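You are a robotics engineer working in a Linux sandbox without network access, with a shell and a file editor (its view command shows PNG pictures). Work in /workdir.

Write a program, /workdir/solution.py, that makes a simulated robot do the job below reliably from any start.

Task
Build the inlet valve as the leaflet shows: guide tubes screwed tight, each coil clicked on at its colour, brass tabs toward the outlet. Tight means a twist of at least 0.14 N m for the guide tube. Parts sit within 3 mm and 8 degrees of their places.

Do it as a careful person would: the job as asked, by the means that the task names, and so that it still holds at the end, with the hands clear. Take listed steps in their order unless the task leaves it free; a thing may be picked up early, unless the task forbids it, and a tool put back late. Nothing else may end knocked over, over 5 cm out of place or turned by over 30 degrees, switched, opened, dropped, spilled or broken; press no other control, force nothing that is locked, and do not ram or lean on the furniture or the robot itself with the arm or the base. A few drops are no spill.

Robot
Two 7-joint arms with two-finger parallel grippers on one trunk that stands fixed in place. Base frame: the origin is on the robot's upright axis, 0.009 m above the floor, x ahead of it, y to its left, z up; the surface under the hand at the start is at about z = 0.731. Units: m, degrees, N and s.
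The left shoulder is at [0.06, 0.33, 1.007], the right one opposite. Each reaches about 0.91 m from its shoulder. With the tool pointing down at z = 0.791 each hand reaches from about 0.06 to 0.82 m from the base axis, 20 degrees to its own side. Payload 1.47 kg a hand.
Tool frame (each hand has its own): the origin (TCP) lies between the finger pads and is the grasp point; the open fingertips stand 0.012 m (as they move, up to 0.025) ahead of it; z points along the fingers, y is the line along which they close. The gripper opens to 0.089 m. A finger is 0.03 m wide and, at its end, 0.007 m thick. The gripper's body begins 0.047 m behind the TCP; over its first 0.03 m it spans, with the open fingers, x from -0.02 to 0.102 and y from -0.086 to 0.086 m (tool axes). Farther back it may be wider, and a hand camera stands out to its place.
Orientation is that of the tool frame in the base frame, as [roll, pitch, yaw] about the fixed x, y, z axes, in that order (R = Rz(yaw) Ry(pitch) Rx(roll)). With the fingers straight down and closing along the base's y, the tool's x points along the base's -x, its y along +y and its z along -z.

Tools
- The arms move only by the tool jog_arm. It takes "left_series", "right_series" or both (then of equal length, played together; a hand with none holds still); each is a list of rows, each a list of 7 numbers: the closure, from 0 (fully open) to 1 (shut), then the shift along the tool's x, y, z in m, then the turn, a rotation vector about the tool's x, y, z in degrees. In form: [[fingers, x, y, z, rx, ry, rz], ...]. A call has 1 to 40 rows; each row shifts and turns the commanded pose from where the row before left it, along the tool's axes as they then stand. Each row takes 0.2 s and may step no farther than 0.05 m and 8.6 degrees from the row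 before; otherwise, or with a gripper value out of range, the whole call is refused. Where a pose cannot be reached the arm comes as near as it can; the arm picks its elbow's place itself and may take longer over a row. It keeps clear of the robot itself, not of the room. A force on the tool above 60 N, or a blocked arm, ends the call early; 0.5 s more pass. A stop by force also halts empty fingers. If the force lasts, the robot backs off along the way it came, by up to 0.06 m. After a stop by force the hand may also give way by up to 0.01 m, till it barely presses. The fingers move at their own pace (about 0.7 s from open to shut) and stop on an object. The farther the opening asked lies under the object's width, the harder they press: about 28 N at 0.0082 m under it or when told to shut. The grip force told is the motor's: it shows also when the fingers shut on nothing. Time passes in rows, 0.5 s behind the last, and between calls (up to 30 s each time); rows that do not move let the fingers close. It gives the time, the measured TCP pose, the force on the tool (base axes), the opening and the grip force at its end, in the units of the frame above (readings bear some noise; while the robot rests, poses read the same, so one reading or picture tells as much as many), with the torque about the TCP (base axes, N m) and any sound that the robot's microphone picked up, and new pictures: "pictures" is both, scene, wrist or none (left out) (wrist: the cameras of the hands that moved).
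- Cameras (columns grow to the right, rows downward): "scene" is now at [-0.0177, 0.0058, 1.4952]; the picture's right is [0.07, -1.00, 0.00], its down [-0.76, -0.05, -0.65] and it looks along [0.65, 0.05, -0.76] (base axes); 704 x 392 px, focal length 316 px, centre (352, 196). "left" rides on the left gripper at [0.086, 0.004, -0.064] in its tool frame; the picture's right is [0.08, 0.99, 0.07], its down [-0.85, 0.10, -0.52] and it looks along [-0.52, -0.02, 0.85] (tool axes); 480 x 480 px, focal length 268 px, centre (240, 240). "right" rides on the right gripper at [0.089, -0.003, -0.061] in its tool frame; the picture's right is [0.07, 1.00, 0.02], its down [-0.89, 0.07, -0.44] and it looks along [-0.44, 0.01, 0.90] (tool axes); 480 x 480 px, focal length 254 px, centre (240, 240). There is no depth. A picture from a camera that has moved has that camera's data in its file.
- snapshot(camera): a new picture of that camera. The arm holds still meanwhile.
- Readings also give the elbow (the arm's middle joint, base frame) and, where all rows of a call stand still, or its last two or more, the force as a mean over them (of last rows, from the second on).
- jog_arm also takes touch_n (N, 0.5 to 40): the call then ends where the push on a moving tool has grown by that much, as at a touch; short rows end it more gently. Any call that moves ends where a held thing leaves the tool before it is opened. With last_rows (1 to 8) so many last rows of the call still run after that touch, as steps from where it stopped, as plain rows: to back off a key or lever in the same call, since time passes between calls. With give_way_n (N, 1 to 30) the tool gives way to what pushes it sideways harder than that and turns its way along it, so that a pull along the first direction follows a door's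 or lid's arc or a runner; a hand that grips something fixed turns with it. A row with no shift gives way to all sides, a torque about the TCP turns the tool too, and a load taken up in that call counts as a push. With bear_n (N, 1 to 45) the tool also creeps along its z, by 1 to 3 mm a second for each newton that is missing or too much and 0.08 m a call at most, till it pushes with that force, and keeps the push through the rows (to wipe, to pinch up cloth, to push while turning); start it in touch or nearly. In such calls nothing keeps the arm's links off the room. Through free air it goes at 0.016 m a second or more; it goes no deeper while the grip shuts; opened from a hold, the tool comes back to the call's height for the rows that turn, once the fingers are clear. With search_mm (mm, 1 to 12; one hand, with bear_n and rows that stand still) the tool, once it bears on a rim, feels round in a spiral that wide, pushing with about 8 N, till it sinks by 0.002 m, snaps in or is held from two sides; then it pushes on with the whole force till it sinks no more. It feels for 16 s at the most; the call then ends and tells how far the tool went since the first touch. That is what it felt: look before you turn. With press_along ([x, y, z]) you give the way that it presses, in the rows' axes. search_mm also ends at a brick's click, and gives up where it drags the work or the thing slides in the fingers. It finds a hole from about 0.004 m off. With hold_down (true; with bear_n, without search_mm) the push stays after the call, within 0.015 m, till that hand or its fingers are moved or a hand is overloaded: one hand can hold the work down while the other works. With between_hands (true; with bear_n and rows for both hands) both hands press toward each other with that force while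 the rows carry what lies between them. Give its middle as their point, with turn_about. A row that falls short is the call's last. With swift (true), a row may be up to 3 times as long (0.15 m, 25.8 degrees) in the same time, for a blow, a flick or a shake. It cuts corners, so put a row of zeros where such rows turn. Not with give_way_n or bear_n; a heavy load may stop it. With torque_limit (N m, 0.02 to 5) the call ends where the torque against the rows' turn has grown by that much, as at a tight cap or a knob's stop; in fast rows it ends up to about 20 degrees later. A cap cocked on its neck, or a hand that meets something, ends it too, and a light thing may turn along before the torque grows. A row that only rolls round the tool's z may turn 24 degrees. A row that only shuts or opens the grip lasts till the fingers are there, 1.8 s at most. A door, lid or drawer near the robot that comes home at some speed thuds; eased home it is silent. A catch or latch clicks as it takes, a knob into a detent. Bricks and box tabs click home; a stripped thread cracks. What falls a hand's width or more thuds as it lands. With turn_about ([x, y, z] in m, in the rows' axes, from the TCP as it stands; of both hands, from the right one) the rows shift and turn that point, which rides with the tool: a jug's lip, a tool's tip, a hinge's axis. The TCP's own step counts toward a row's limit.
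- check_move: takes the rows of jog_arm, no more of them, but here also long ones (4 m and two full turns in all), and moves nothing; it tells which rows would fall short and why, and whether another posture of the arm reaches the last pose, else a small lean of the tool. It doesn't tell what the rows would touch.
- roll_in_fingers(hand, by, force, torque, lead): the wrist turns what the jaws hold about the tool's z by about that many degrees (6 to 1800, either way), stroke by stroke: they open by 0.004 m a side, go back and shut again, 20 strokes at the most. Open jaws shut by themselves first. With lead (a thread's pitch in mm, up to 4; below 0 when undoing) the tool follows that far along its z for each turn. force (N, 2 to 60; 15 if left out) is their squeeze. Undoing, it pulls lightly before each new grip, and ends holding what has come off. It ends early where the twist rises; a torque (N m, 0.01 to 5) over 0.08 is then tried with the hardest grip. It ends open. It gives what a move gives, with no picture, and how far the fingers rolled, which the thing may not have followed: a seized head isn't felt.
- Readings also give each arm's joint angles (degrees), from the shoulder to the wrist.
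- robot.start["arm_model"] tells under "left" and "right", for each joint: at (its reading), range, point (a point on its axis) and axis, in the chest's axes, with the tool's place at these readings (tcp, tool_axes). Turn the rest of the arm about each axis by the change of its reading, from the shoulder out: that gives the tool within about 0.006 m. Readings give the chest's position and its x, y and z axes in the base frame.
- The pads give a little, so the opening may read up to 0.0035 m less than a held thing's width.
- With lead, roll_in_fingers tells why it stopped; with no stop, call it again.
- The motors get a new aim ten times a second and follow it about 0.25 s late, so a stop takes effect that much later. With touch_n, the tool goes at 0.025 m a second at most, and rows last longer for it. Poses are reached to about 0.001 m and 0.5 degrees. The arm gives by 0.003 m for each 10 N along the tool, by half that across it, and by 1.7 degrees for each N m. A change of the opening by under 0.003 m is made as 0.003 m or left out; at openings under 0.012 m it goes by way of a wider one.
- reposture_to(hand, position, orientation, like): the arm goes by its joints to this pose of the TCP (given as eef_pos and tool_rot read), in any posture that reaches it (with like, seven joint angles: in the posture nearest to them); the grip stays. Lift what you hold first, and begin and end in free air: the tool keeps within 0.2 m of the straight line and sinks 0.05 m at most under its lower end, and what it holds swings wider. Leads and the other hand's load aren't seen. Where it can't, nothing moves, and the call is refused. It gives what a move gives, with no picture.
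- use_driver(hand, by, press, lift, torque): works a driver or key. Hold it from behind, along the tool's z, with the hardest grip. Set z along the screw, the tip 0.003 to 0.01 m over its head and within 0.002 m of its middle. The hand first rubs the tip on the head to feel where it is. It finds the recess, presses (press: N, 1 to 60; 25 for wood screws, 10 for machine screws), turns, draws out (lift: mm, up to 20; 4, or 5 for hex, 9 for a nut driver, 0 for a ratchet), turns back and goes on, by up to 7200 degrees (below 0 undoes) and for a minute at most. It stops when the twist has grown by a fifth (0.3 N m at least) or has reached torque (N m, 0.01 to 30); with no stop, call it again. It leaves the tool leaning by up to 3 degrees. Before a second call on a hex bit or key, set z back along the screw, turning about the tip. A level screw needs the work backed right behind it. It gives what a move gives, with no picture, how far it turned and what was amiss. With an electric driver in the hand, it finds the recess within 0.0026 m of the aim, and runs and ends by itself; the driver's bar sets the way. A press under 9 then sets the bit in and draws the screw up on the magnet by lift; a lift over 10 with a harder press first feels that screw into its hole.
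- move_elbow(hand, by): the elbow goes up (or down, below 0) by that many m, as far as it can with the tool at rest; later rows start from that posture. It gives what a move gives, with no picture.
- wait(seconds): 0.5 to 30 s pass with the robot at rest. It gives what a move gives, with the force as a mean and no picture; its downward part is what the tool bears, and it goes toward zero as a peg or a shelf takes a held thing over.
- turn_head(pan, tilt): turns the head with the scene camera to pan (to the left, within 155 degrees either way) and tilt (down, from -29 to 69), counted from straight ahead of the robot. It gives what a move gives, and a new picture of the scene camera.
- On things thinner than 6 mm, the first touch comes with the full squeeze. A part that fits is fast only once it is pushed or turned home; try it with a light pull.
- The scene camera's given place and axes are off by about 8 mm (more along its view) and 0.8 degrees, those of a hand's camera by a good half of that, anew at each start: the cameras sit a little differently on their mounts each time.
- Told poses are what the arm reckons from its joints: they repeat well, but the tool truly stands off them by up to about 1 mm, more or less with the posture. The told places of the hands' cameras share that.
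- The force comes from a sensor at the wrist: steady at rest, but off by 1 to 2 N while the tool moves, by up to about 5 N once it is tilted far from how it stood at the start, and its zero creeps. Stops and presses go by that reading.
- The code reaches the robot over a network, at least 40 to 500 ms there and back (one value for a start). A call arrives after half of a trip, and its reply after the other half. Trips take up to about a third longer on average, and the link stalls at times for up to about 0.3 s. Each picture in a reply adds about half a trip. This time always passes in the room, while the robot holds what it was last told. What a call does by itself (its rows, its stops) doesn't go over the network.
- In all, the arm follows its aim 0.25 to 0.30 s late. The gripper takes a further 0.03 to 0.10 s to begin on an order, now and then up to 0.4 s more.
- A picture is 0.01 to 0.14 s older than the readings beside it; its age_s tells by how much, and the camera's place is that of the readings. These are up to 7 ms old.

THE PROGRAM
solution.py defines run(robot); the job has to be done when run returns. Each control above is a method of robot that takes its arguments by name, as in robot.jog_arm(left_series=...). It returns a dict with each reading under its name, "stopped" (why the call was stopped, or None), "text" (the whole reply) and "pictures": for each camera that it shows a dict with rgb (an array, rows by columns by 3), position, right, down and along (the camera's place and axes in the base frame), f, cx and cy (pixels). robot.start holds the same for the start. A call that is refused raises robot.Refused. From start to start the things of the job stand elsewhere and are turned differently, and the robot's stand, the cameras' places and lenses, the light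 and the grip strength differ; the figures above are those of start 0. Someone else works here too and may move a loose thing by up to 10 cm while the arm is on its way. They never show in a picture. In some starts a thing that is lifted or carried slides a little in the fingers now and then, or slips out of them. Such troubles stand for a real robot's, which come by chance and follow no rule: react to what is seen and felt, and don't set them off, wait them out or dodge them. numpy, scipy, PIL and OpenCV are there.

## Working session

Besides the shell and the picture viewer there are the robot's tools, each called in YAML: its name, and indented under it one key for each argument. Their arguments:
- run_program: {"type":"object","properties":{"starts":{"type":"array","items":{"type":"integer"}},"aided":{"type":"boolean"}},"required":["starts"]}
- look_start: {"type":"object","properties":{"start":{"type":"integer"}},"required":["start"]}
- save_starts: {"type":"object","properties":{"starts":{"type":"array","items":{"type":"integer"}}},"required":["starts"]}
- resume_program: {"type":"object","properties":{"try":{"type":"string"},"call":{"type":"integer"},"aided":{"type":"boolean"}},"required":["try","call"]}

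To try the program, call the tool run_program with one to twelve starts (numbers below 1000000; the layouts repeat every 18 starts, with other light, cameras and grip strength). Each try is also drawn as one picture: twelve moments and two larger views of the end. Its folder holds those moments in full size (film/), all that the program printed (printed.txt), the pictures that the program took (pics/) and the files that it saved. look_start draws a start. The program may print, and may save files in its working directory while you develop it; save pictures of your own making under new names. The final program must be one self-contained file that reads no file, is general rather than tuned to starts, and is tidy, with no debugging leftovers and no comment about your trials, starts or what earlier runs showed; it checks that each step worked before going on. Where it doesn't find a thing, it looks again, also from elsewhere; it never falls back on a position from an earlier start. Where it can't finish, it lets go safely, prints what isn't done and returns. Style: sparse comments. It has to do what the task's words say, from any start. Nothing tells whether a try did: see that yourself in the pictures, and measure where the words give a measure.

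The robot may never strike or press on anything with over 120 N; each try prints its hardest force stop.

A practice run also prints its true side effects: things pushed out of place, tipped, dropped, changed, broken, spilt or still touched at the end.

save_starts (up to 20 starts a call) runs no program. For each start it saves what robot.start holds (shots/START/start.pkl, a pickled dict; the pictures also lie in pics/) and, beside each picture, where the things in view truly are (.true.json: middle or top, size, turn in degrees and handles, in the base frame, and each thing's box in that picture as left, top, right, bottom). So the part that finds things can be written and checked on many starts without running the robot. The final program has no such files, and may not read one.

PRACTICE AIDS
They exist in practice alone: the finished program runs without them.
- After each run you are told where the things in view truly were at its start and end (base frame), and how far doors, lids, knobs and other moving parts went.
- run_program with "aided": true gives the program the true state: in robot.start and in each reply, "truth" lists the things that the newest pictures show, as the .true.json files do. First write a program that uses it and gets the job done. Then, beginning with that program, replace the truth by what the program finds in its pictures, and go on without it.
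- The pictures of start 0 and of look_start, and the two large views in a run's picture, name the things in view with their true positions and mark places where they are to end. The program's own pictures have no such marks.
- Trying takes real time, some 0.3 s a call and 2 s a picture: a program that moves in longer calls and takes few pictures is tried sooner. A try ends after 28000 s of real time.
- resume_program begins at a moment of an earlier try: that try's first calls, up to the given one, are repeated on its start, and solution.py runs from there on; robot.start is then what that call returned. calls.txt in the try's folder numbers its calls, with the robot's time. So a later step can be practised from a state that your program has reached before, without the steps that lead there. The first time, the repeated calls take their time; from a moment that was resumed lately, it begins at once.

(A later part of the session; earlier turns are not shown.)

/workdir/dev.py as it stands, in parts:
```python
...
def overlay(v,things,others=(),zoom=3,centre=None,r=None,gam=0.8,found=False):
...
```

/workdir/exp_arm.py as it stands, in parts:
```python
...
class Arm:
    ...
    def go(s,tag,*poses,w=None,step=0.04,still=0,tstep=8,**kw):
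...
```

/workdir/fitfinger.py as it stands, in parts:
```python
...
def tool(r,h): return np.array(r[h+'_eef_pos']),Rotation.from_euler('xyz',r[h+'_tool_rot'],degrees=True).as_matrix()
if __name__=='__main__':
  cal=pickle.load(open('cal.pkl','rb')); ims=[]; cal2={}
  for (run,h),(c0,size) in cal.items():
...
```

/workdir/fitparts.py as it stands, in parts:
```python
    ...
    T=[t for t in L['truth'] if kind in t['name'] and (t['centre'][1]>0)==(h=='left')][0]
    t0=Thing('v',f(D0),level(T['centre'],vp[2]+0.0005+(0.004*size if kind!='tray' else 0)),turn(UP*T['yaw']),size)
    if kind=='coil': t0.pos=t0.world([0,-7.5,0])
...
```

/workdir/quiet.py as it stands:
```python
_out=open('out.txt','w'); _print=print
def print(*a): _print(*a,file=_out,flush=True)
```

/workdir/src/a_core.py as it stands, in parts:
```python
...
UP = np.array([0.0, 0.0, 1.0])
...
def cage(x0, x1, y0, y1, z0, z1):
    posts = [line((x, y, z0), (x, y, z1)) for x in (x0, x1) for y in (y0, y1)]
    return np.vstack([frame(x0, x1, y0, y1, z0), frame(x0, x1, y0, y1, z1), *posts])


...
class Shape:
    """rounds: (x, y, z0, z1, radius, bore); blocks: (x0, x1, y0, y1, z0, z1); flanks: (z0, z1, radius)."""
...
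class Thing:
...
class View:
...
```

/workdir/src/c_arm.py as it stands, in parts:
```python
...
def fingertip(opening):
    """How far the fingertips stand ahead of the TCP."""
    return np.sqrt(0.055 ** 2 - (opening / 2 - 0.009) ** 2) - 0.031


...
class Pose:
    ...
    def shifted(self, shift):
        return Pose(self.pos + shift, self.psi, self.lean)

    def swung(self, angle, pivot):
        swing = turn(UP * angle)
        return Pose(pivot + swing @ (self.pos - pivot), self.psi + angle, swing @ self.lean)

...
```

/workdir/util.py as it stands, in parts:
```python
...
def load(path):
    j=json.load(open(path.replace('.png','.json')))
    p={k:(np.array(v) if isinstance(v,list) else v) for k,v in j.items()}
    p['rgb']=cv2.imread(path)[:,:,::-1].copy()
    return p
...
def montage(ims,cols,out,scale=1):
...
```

View /workdir/pics/a.png

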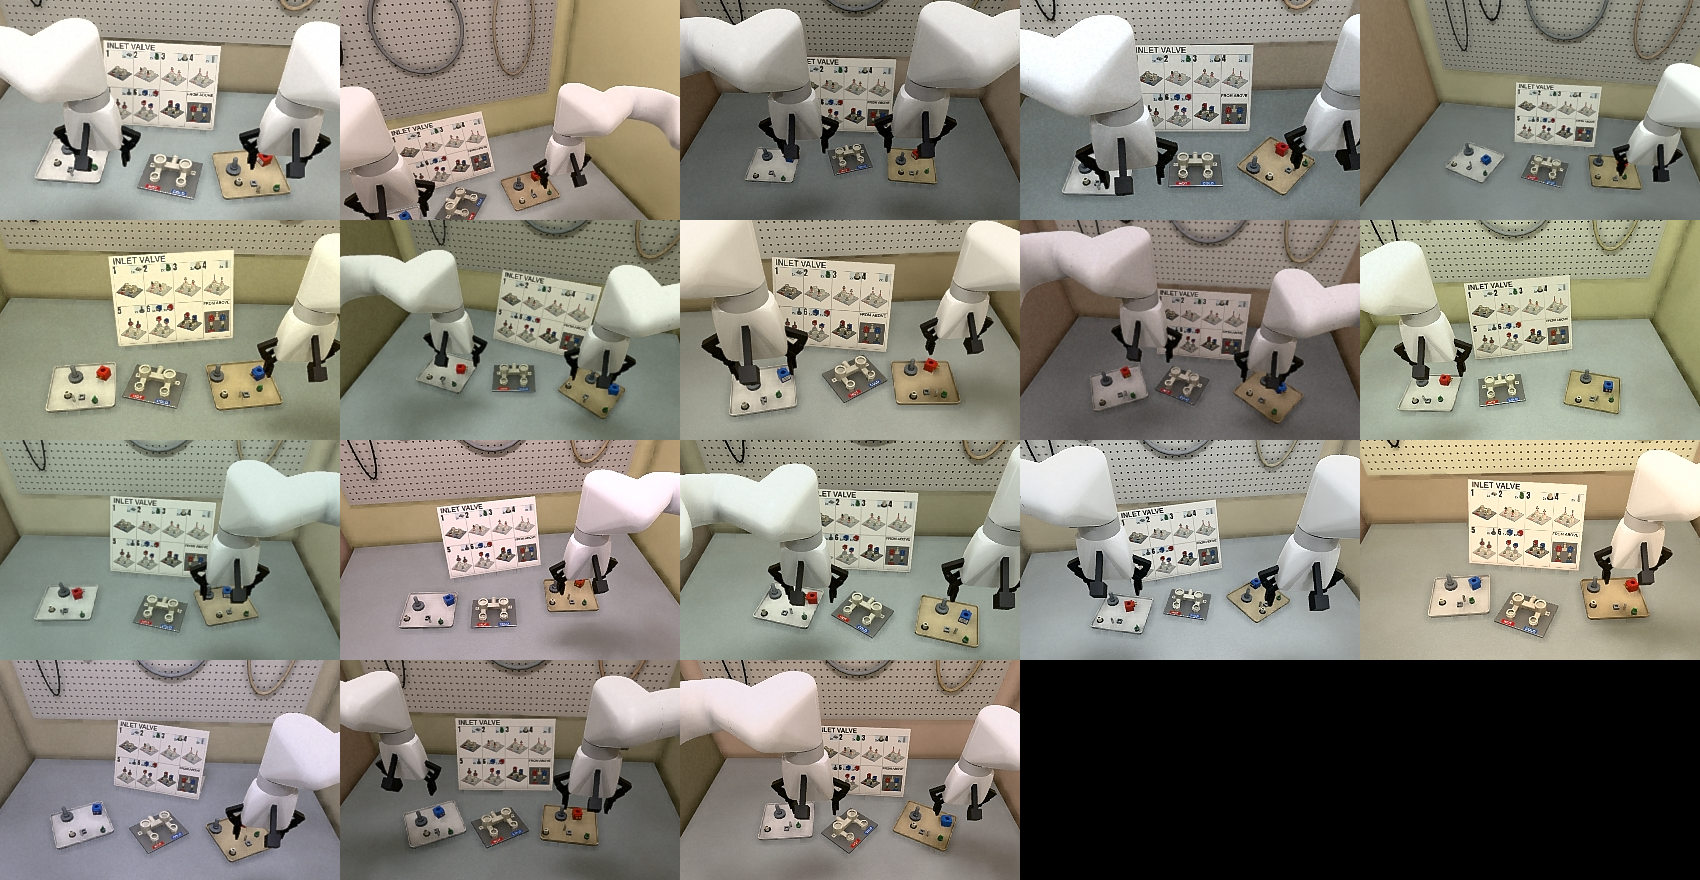

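```bash
cd /workdir && sed -e "s/^cal=pickle/V0=View\ndef View(p,*a,**k):\n    p=dict(p); p['rgb']=400*(p['rgb']\/255.)**2.2; return V0(p,*a,**k)\ncal=pickle/" -e 's/vp\[2\]+0.0005/0.7337/' fitparts.py > /tmp/fp.py && PYTHONPATH=. python3 /tmp/fp.py 'guide tube' coil diaphragm 'filter screen' 2>&1 | cut -c1-170
python3 - <<'E'
from dev import *
from fitfinger import tool
cal=pickle.load(open('cal2.pkl','rb'))
L=pickle.load(open('runs/005_start5/log.pkl','rb')); ims=[]
for e in [e for e in L['log'] if e['hand']=='left' and e['tag']=='finger'][:3]:
    r=e['reply']; w=r['left_grip_width']*500; t=fingertip(w/500)*1000
    v=View(r['pictures']['left'],cal['005_start5','left'][0])
    B=[(-16,16,*sorted((s*w,s*(w+d))),t-b,t-a) for s in(-1,1) for a,b,d in((0,16,7),(16,34,11),(34,46,22),(46,58,33),(58,80,41))]
    ims.append(overlay(v,[Thing('f',Shape([cage(*b) for b in B[:5]],blocks=B),*tool(r,'left'))],zoom=2,gam=0.45)[:420,100:860])
montage(ims,2,'pics/a.png')
E
```

```text
Traceback (most recent call last):
  File "/tmp/fp.py", line 1, in <module>
    from dev import *
  File "/workdir/dev.py", line 2, in <module>
    for f in sorted(glob.glob('/workdir/src/*.py')): exec(compile(open(f).read(),f,'exec'))
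                                                     ~~~~^^^^^^^^^^^^^^^^^^^^^^^^^^^^^^^^^^
  File "/workdir/src/a_core.py", line 5, in <module>
    import cv2
ModuleNotFoundError: No module named 'cv2'
```

View /workdir/pics/a.png

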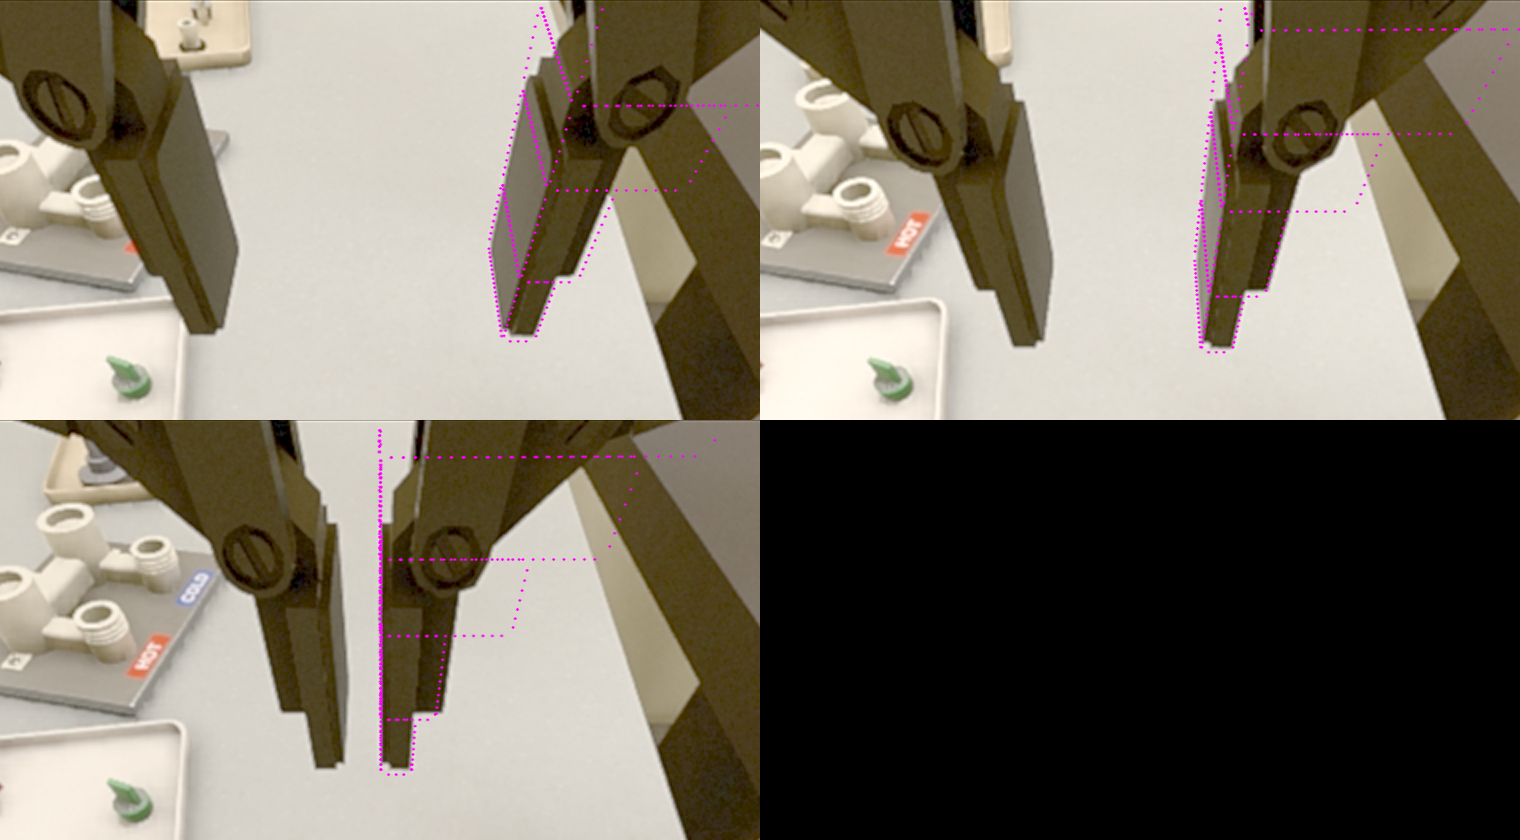

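```bash
cd /workdir && cp /tmp/fp.py fp.py && python3 fp.py 'guide tube' coil diaphragm 'filter screen' plunger 2>&1 | cut -c1-170; sed -e "s/^if __name__/V0=View\ndef View(p,*a,**k):\n    p=dict(p); p['rgb']=400*(p['rgb']\/255.)**2.2; return V0(p,*a,**k)\nif __name__/" -e 's/cal2.pkl/cal3.pkl/' fitfinger.py > fp2.py; python3 fp2.py | cut -c1-200
```

```text
filter screen 005_start5 left 0.313 [-0.25 -0.51 -0.34] [ 9.49  9.52  8.29  9.59  6.95  1.67 23.06  2.  ]
filter screen 005_start5 right 0.303 [ 0.03 -0.18 -0.41] [ 9.7  10.93  6.97  9.73  6.71  1.73 24.54  2.  ]
filter screen 005_start4 left 0.293 [ 0.66 -0.83 -0.2 ] [ 9.57  9.82 10.37  9.61  6.83  1.64 23.45  2.  ]
filter screen 005_start4 right 0.208 [-0.64  0.29  0.67] [ 9.55  9.36  8.41  9.47  6.71  1.8  22.91  2.  ]
diaphragm 005_start5 left 0.322 [-0.25  0.54  0.  ] [12.71  0.91  7.54  4.86 18.35]
diaphragm 005_start5 right 0.284 [-0.43 -0.14  0.  ] [12.81  2.91  7.55  4.83 19.96]
diaphragm 005_start4 left 0.327 [ 0.56 -0.87  0.  ] [12.79  2.09  7.54  4.89 18.58]
diaphragm 005_start4 right 0.223 [-0.36  0.05  0.  ] [12.79  1.47  7.57  4.87 18.32]
plunger 005_start5 left 0.396 [0.12 0.5  0.  ] [ 4.19  3.24 27.59  1.5 ]
plunger 005_start5 right 0.351 [-0.36  0.08  0.  ] [ 4.41  3.26 28.76  1.5 ]
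plunger 005_start4 left 0.322 [-0.18 -1.1   0.  ] [ 4.47  3.42 27.51  1.5 ]
plunger 005_start4 right 0.252 [-0.1  0.3  0. ] [ 4.45  3.25 27.35  1.5 ]
guide tube 005_start5 left 0.346 [-0.5  -0.26 -0.  ] [22.76 11.37 11.45 21.55  7.51 55.22  5.97]
guide tube 005_start5 right 0.333 [-0.15 -0.31  0.  ] [22.71 12.69 11.2  22.23  7.38 56.65  5.98]
guide tube 005_start4 left 0.316 [-0.22 -0.52 -0.  ] [22.8  11.62 11.51 21.23  7.73 55.42  6.07]
guide tube 005_start4 right 0.266 [-0.4  -0.42  0.  ] [22.78 11.42 11.4  21.16  7.48 55.02  5.98]
coil 005_start5 left 0.304 [-0.12 -0.18 -0.26] [15.75 15.89 29.15  8.12 10.64 22.02 15.89 26.86  2.25  8.92 31.33 21.22]
coil 005_start5 right 0.273 [-0.59 -0.11 -0.06] [15.87 15.87 30.77  8.14 10.45 21.87 15.22 28.35  2.3   8.71 31.07 22.67]
coil 005_start4 left 0.23 [ 0.18 -0.57  0.22] [15.78 15.87 29.45  8.15 11.03 21.91 16.4  26.8   2.22  8.74 31.17 21.6 ]
coil 005_start4 right 0.228 [-0.08 -0.24 -0.37] [15.92 15.84 29.05  8.14 10.75 21.85 15.33 26.66  2.32  8.71 31.21 21.22]
005_start5 left 0.123 [-0.55  0.09 -0.39 -0.12  0.05  0.08  0.46] [-0.    0.15 -0.47  0.02  0.03 -0.08] [0.31 0.09 0.25 0.75 0.02 0.03 0.03]
[ 14.15 -38.     0.77  15.94   1.5    6.94  -2.19  13.    11.   -16.    -0.04] [0.29 1.   0.15 0.29 0.   0.07 0.75 1.   1.   1.   0.04]
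005_start5 right 0.161 [-0.68 -0.08  1.3  -0.09  0.07  0.1  -0.2 ] [-0.22  0.1   0.17 -0.01  0.08 -0.1 ] [0.31 0.07 0.25 0.7  0.02 0.03 0.02]
[ 14.68 -38.     1.07  15.77   1.5    6.89  -2.61  13.    11.   -16.     0.03] [0.24 1.   0.11 0.25 0.   0.05 0.71 1.   1.   1.   0.03]
005_start4 left 0.144 [-0.01 -0.72  0.24 -0.11  0.02 -0.46 -0.43] [-0.27 -0.01  0.23 -0.03  0.08 -0.18] [0.3  0.11 0.3  0.8  0.02 0.03 0.02]
[ 14.31 -38.     0.66  15.62   1.5    7.03  -1.31  13.    11.   -16.    -0.12] [0.27 1.   0.13 0.28 0.   0.06 0.82 1.   1.   1.   0.03]
005_start4 right 0.136 [-0.14 -0.1  -0.49 -0.01  0.02 -0.31 -0.3 ] [-0.59 -0.1   0.46  0.    0.15 -0.34] [0.31 0.1  0.29 0.75 0.03 0.03 0.02]
[ 14.46 -38.     1.2   16.09   1.5    6.78  -1.3   13.    11.   -16.    -0.  ] [0.28 1.   0.12 0.28 0.   0.06 0.76 1.   1.   1.   0.03]
['px', 'pz0', 'pz1', 'fx', 'fy0', 'fy1', 'tip', 'rx', 'ry', 'rz', 'gap']
```

```bash
cd /workdir && rm -f fp.py fp2.py cal3.pkl && cat > exp2.py <<'E'
def tr(r): print('   ',[(t['name'][:5],t['centre'],t['yaw'],t['tilt']) for t in r['truth'] if t['name'] in('guide tube','inlet valve body') and abs(t['centre'][1])<0.12])
def run(robot):
    a=Arm(robot,'left'); a.grip=1
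    a.go('press',a.aim.shifted(-UP*0.008),step=0.002,still=3)
    for k in range(12):
        r=a.go('turn',a.aim.swung(-0.5,a.aim.pos),still=3,**({'pictures':'wrist'} if k%4==3 else {}))
        if k%4==3: tr(r)
    a.go('open',w=0.057); a.aim=a.pose; a.go('shut',w=0)
    a.go('press',a.aim.shifted(-UP*0.004),step=0.002,still=3)
    tr(a.go('limit',a.aim.swung(-20,a.aim.pos),tstep=0.5,torque_limit=0.2,pictures='wrist'))
    a.go('rest',still=3)
E
cat src/a_core.py src/c_arm.py quiet.py exp_arm.py exp2.py > solution.py
```

```text
(no output)
```

resume_program:
  try: "011_start5"
  call: 74
  aided: true

```text
start 5: the program ran to its end; ended at 251 s after 19 calls; force stops 0; side effects: iv tube0 is still touched; picture: runs/014_start5/film.png
truly, at the start (base frame, m): inlet valve body middle [0.636, 0.025, 0.758], turned -107.0 degrees; diaphragm middle [0.603, 0.295, 0.748], turned 166.0 degrees; plunger middle [0.581, 0.272, 0.752], turned -164.0 degrees; filter screen middle [0.578, 0.21, 0.75], turned -25.0 degrees; diaphragm middle [0.587, -0.186, 0.748], turned -33.0 degrees; plunger middle [0.58, -0.234, 0.752], turned -50.0 degrees; filter screen middle [0.604, -0.299, 0.75], turned 91.0 degrees; guide tube middle [0.677, 0.283, 0.767], turned 118.0 degrees; red coil middle [0.675, 0.195, 0.753], turned 62.0 degrees; guide tube middle [0.663, -0.173, 0.767], turned -121.0 degrees; blue coil middle [0.658, -0.299, 0.753], turned 29.0 degrees; beige parts tray middle [0.63, -0.25, 0.741], turned -86.0 degrees
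truly, at the end (base frame, m): inlet valve body middle [0.628, 0.039, 0.758], turned -132.0 degrees; filter screen middle [0.627, 0.093, 0.772], turned 49.0 degrees; diaphragm middle [0.587, -0.186, 0.748], turned -33.0 degrees; plunger middle [0.58, -0.234, 0.752], turned -50.0 degrees; filter screen middle [0.604, -0.299, 0.75], turned 91.0 degrees; guide tube middle [0.671, 0.054, 0.804], turned -165.0 degrees; red coil middle [0.675, 0.196, 0.753], turned 62.0 degrees; guide tube middle [0.663, -0.173, 0.767], turned -121.0 degrees; blue coil middle [0.658, -0.299, 0.753], turned 29.0 degrees; white parts tray middle [0.641, 0.255, 0.741], turned -87.0 degrees; valve leaflet middle [0.934, -0.044, 0.865], turned -86.0 degrees; beige parts tray middle [0.63, -0.25, 0.741], turned -86.0 degrees
```

```bash
cd /workdir && cut -c1-240 runs/014_start5/out.txt
```

```text
1 press t 214.5 [668.1  56.2 805.6] -74.4 err [ 0.2 -0.1  8. ] -0.1 [0. 0.] F [-6.4, 3.9, 14.5] T [0.02, 0.22, 0.08] w 0.044 27.3 | []
2 turn t 216.1 [668.4  56.1 805.6] -74.8 err [ 0.5 -0.2  8. ] 0.0 [ 0.  -0.1] F [-3.6, 3.2, 13.6] T [-0.01, 0.27, 0.12] w 0.044 26.9 | []
3 turn t 217.7 [668.7  55.7 805.9] -75.1 err [ 0.8 -0.6  8.3] 0.2 [-0.1 -0.1] F [-3.5, 2.3, 13.5] T [0.05, 0.26, 0.43] w 0.044 26.7 | []
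4 turn t 219.3 [669.   55.6 805.9] -75.3 err [ 1.1 -0.7  8.3] 0.5 [-0.2 -0.1] F [-3.5, 2.4, 13.4] T [0.02, 0.27, 0.49] w 0.044 27.5 | []
5 turn t 220.9 [669.4  55.4 805.9] -75.7 err [ 1.5 -0.9  8.3] 0.6 [-0.4 -0.1] F [-1.3, 0.9, 12.2] T [-0.03, 0.24, 0.53] w 0.044 26.9 | []
    [('inlet', [0.635, 0.024, 0.758], -108.0, 0), ('guide', [0.669, 0.055, 0.804], -142.0, 0)]
6 turn t 222.6 [669.4  55.3 805.9] -76.1 err [ 1.5 -1.   8.3] 0.7 [-0.2 -0.2] F [-1.2, 0.9, 12.1] T [-0.09, 0.27, 0.61] w 0.044 26.8 | []
7 turn t 224.2 [669.5  55.4 805.9] -76.6 err [ 1.6 -0.9  8.3] 0.7 [-0.4 -0.2] F [-0.7, 0.5, 12.2] T [-0.01, 0.31, 0.57] w 0.044 26.5 | []
8 turn t 225.7 [669.5  55.3 805.9] -77.0 err [ 1.6 -1.   8.3] 0.8 [-0.2 -0.2] F [-1.1, 0.9, 12.3] T [-0.09, 0.26, 0.59] w 0.044 26.9 | []
9 turn t 227.3 [669.6  55.3 805.9] -77.4 err [ 1.7 -1.   8.3] 0.9 [-0.4 -0.2] F [-0.9, 0.4, 11.9] T [-0.01, 0.28, 0.57] w 0.044 27.0 | []
    [('inlet', [0.635, 0.025, 0.758], -110.0, 0), ('guide', [0.67, 0.055, 0.804], -143.0, 0)]
10 turn t 229.0 [669.6  55.4 805.9] -78.1 err [ 1.7 -0.9  8.3] 0.7 [-0.4 -0.3] F [-0.9, 0.4, 11.9] T [-0.03, 0.32, 0.61] w 0.044 27.3 | []
11 turn t 230.6 [669.7  55.3 805.9] -78.5 err [ 1.8 -1.   8.3] 0.8 [-0.3 -0.3] F [-1.0, 0.7, 12.0] T [-0.12, 0.3, 0.6] w 0.044 27.4 | []
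12 turn t 232.1 [669.7  55.4 805.9] -79.0 err [ 1.8 -0.9  8.3] 0.8 [-0.5 -0.3] F [-1.0, 0.4, 12.1] T [-0.05, 0.27, 0.56] w 0.044 27.1 | []
13 turn t 233.7 [669.8  55.4 805.9] -79.5 err [ 1.9 -0.9  8.3] 0.8 [-0.4 -0.3] F [-2.6, 0.7, 11.9] T [-0.08, -0.03, 0.52] w 0.044 27.0 | []
    [('inlet', [0.634, 0.026, 0.758], -112.0, 0), ('guide', [0.67, 0.055, 0.804], -145.0, 0)]
14 open t 235.8 [669.7  55.5 805.7] -79.4 err [ 1.8 -0.8  8.1] 0.9 [-0.4 -0.3] F [-0.1, 0.6, 0.0] T [-0.08, -0.01, 0.0] w 0.0573 0.0 | []
15 shut t 237.5 [669.8  55.5 806. ] -79.4 err [0.1 0.  0.3] 0.0 [0. 0.] F [-0.4, 0.8, 0.2] T [-0.12, -0.05, 0.01] w 0.044 27.6 | []
16 press t 239.5 [669.9  55.4 805.9] -79.5 err [ 0.2 -0.1  4.2] -0.1 [ 0.2 -0.1] F [-4.4, 2.6, 16.4] T [-0.07, 0.4, 0.51] w 0.044 27.9 | []
17 limit t 249.3 [671.6  54.7 806. ] -99.4 err [ 1.9 -0.8  4.3] 0.0 [-0.  -0.2] F [-0.7, 1.3, 14.8] T [-0.1, 0.2, 0.73] w 0.044 27.9 | []
    [('inlet', [0.628, 0.039, 0.758], -132.0, 0), ('guide', [0.671, 0.054, 0.804], -165.0, 0)]
18 rest t 250.8 [671.5  54.7 806. ] -99.5 err [ 1.8 -0.8  4.3] -0.1 [-0.  -0.3] F [-0.6, 1.4, 15.0] T [-0.11, 0.24, 0.71] w 0.044 28.0 | []
```

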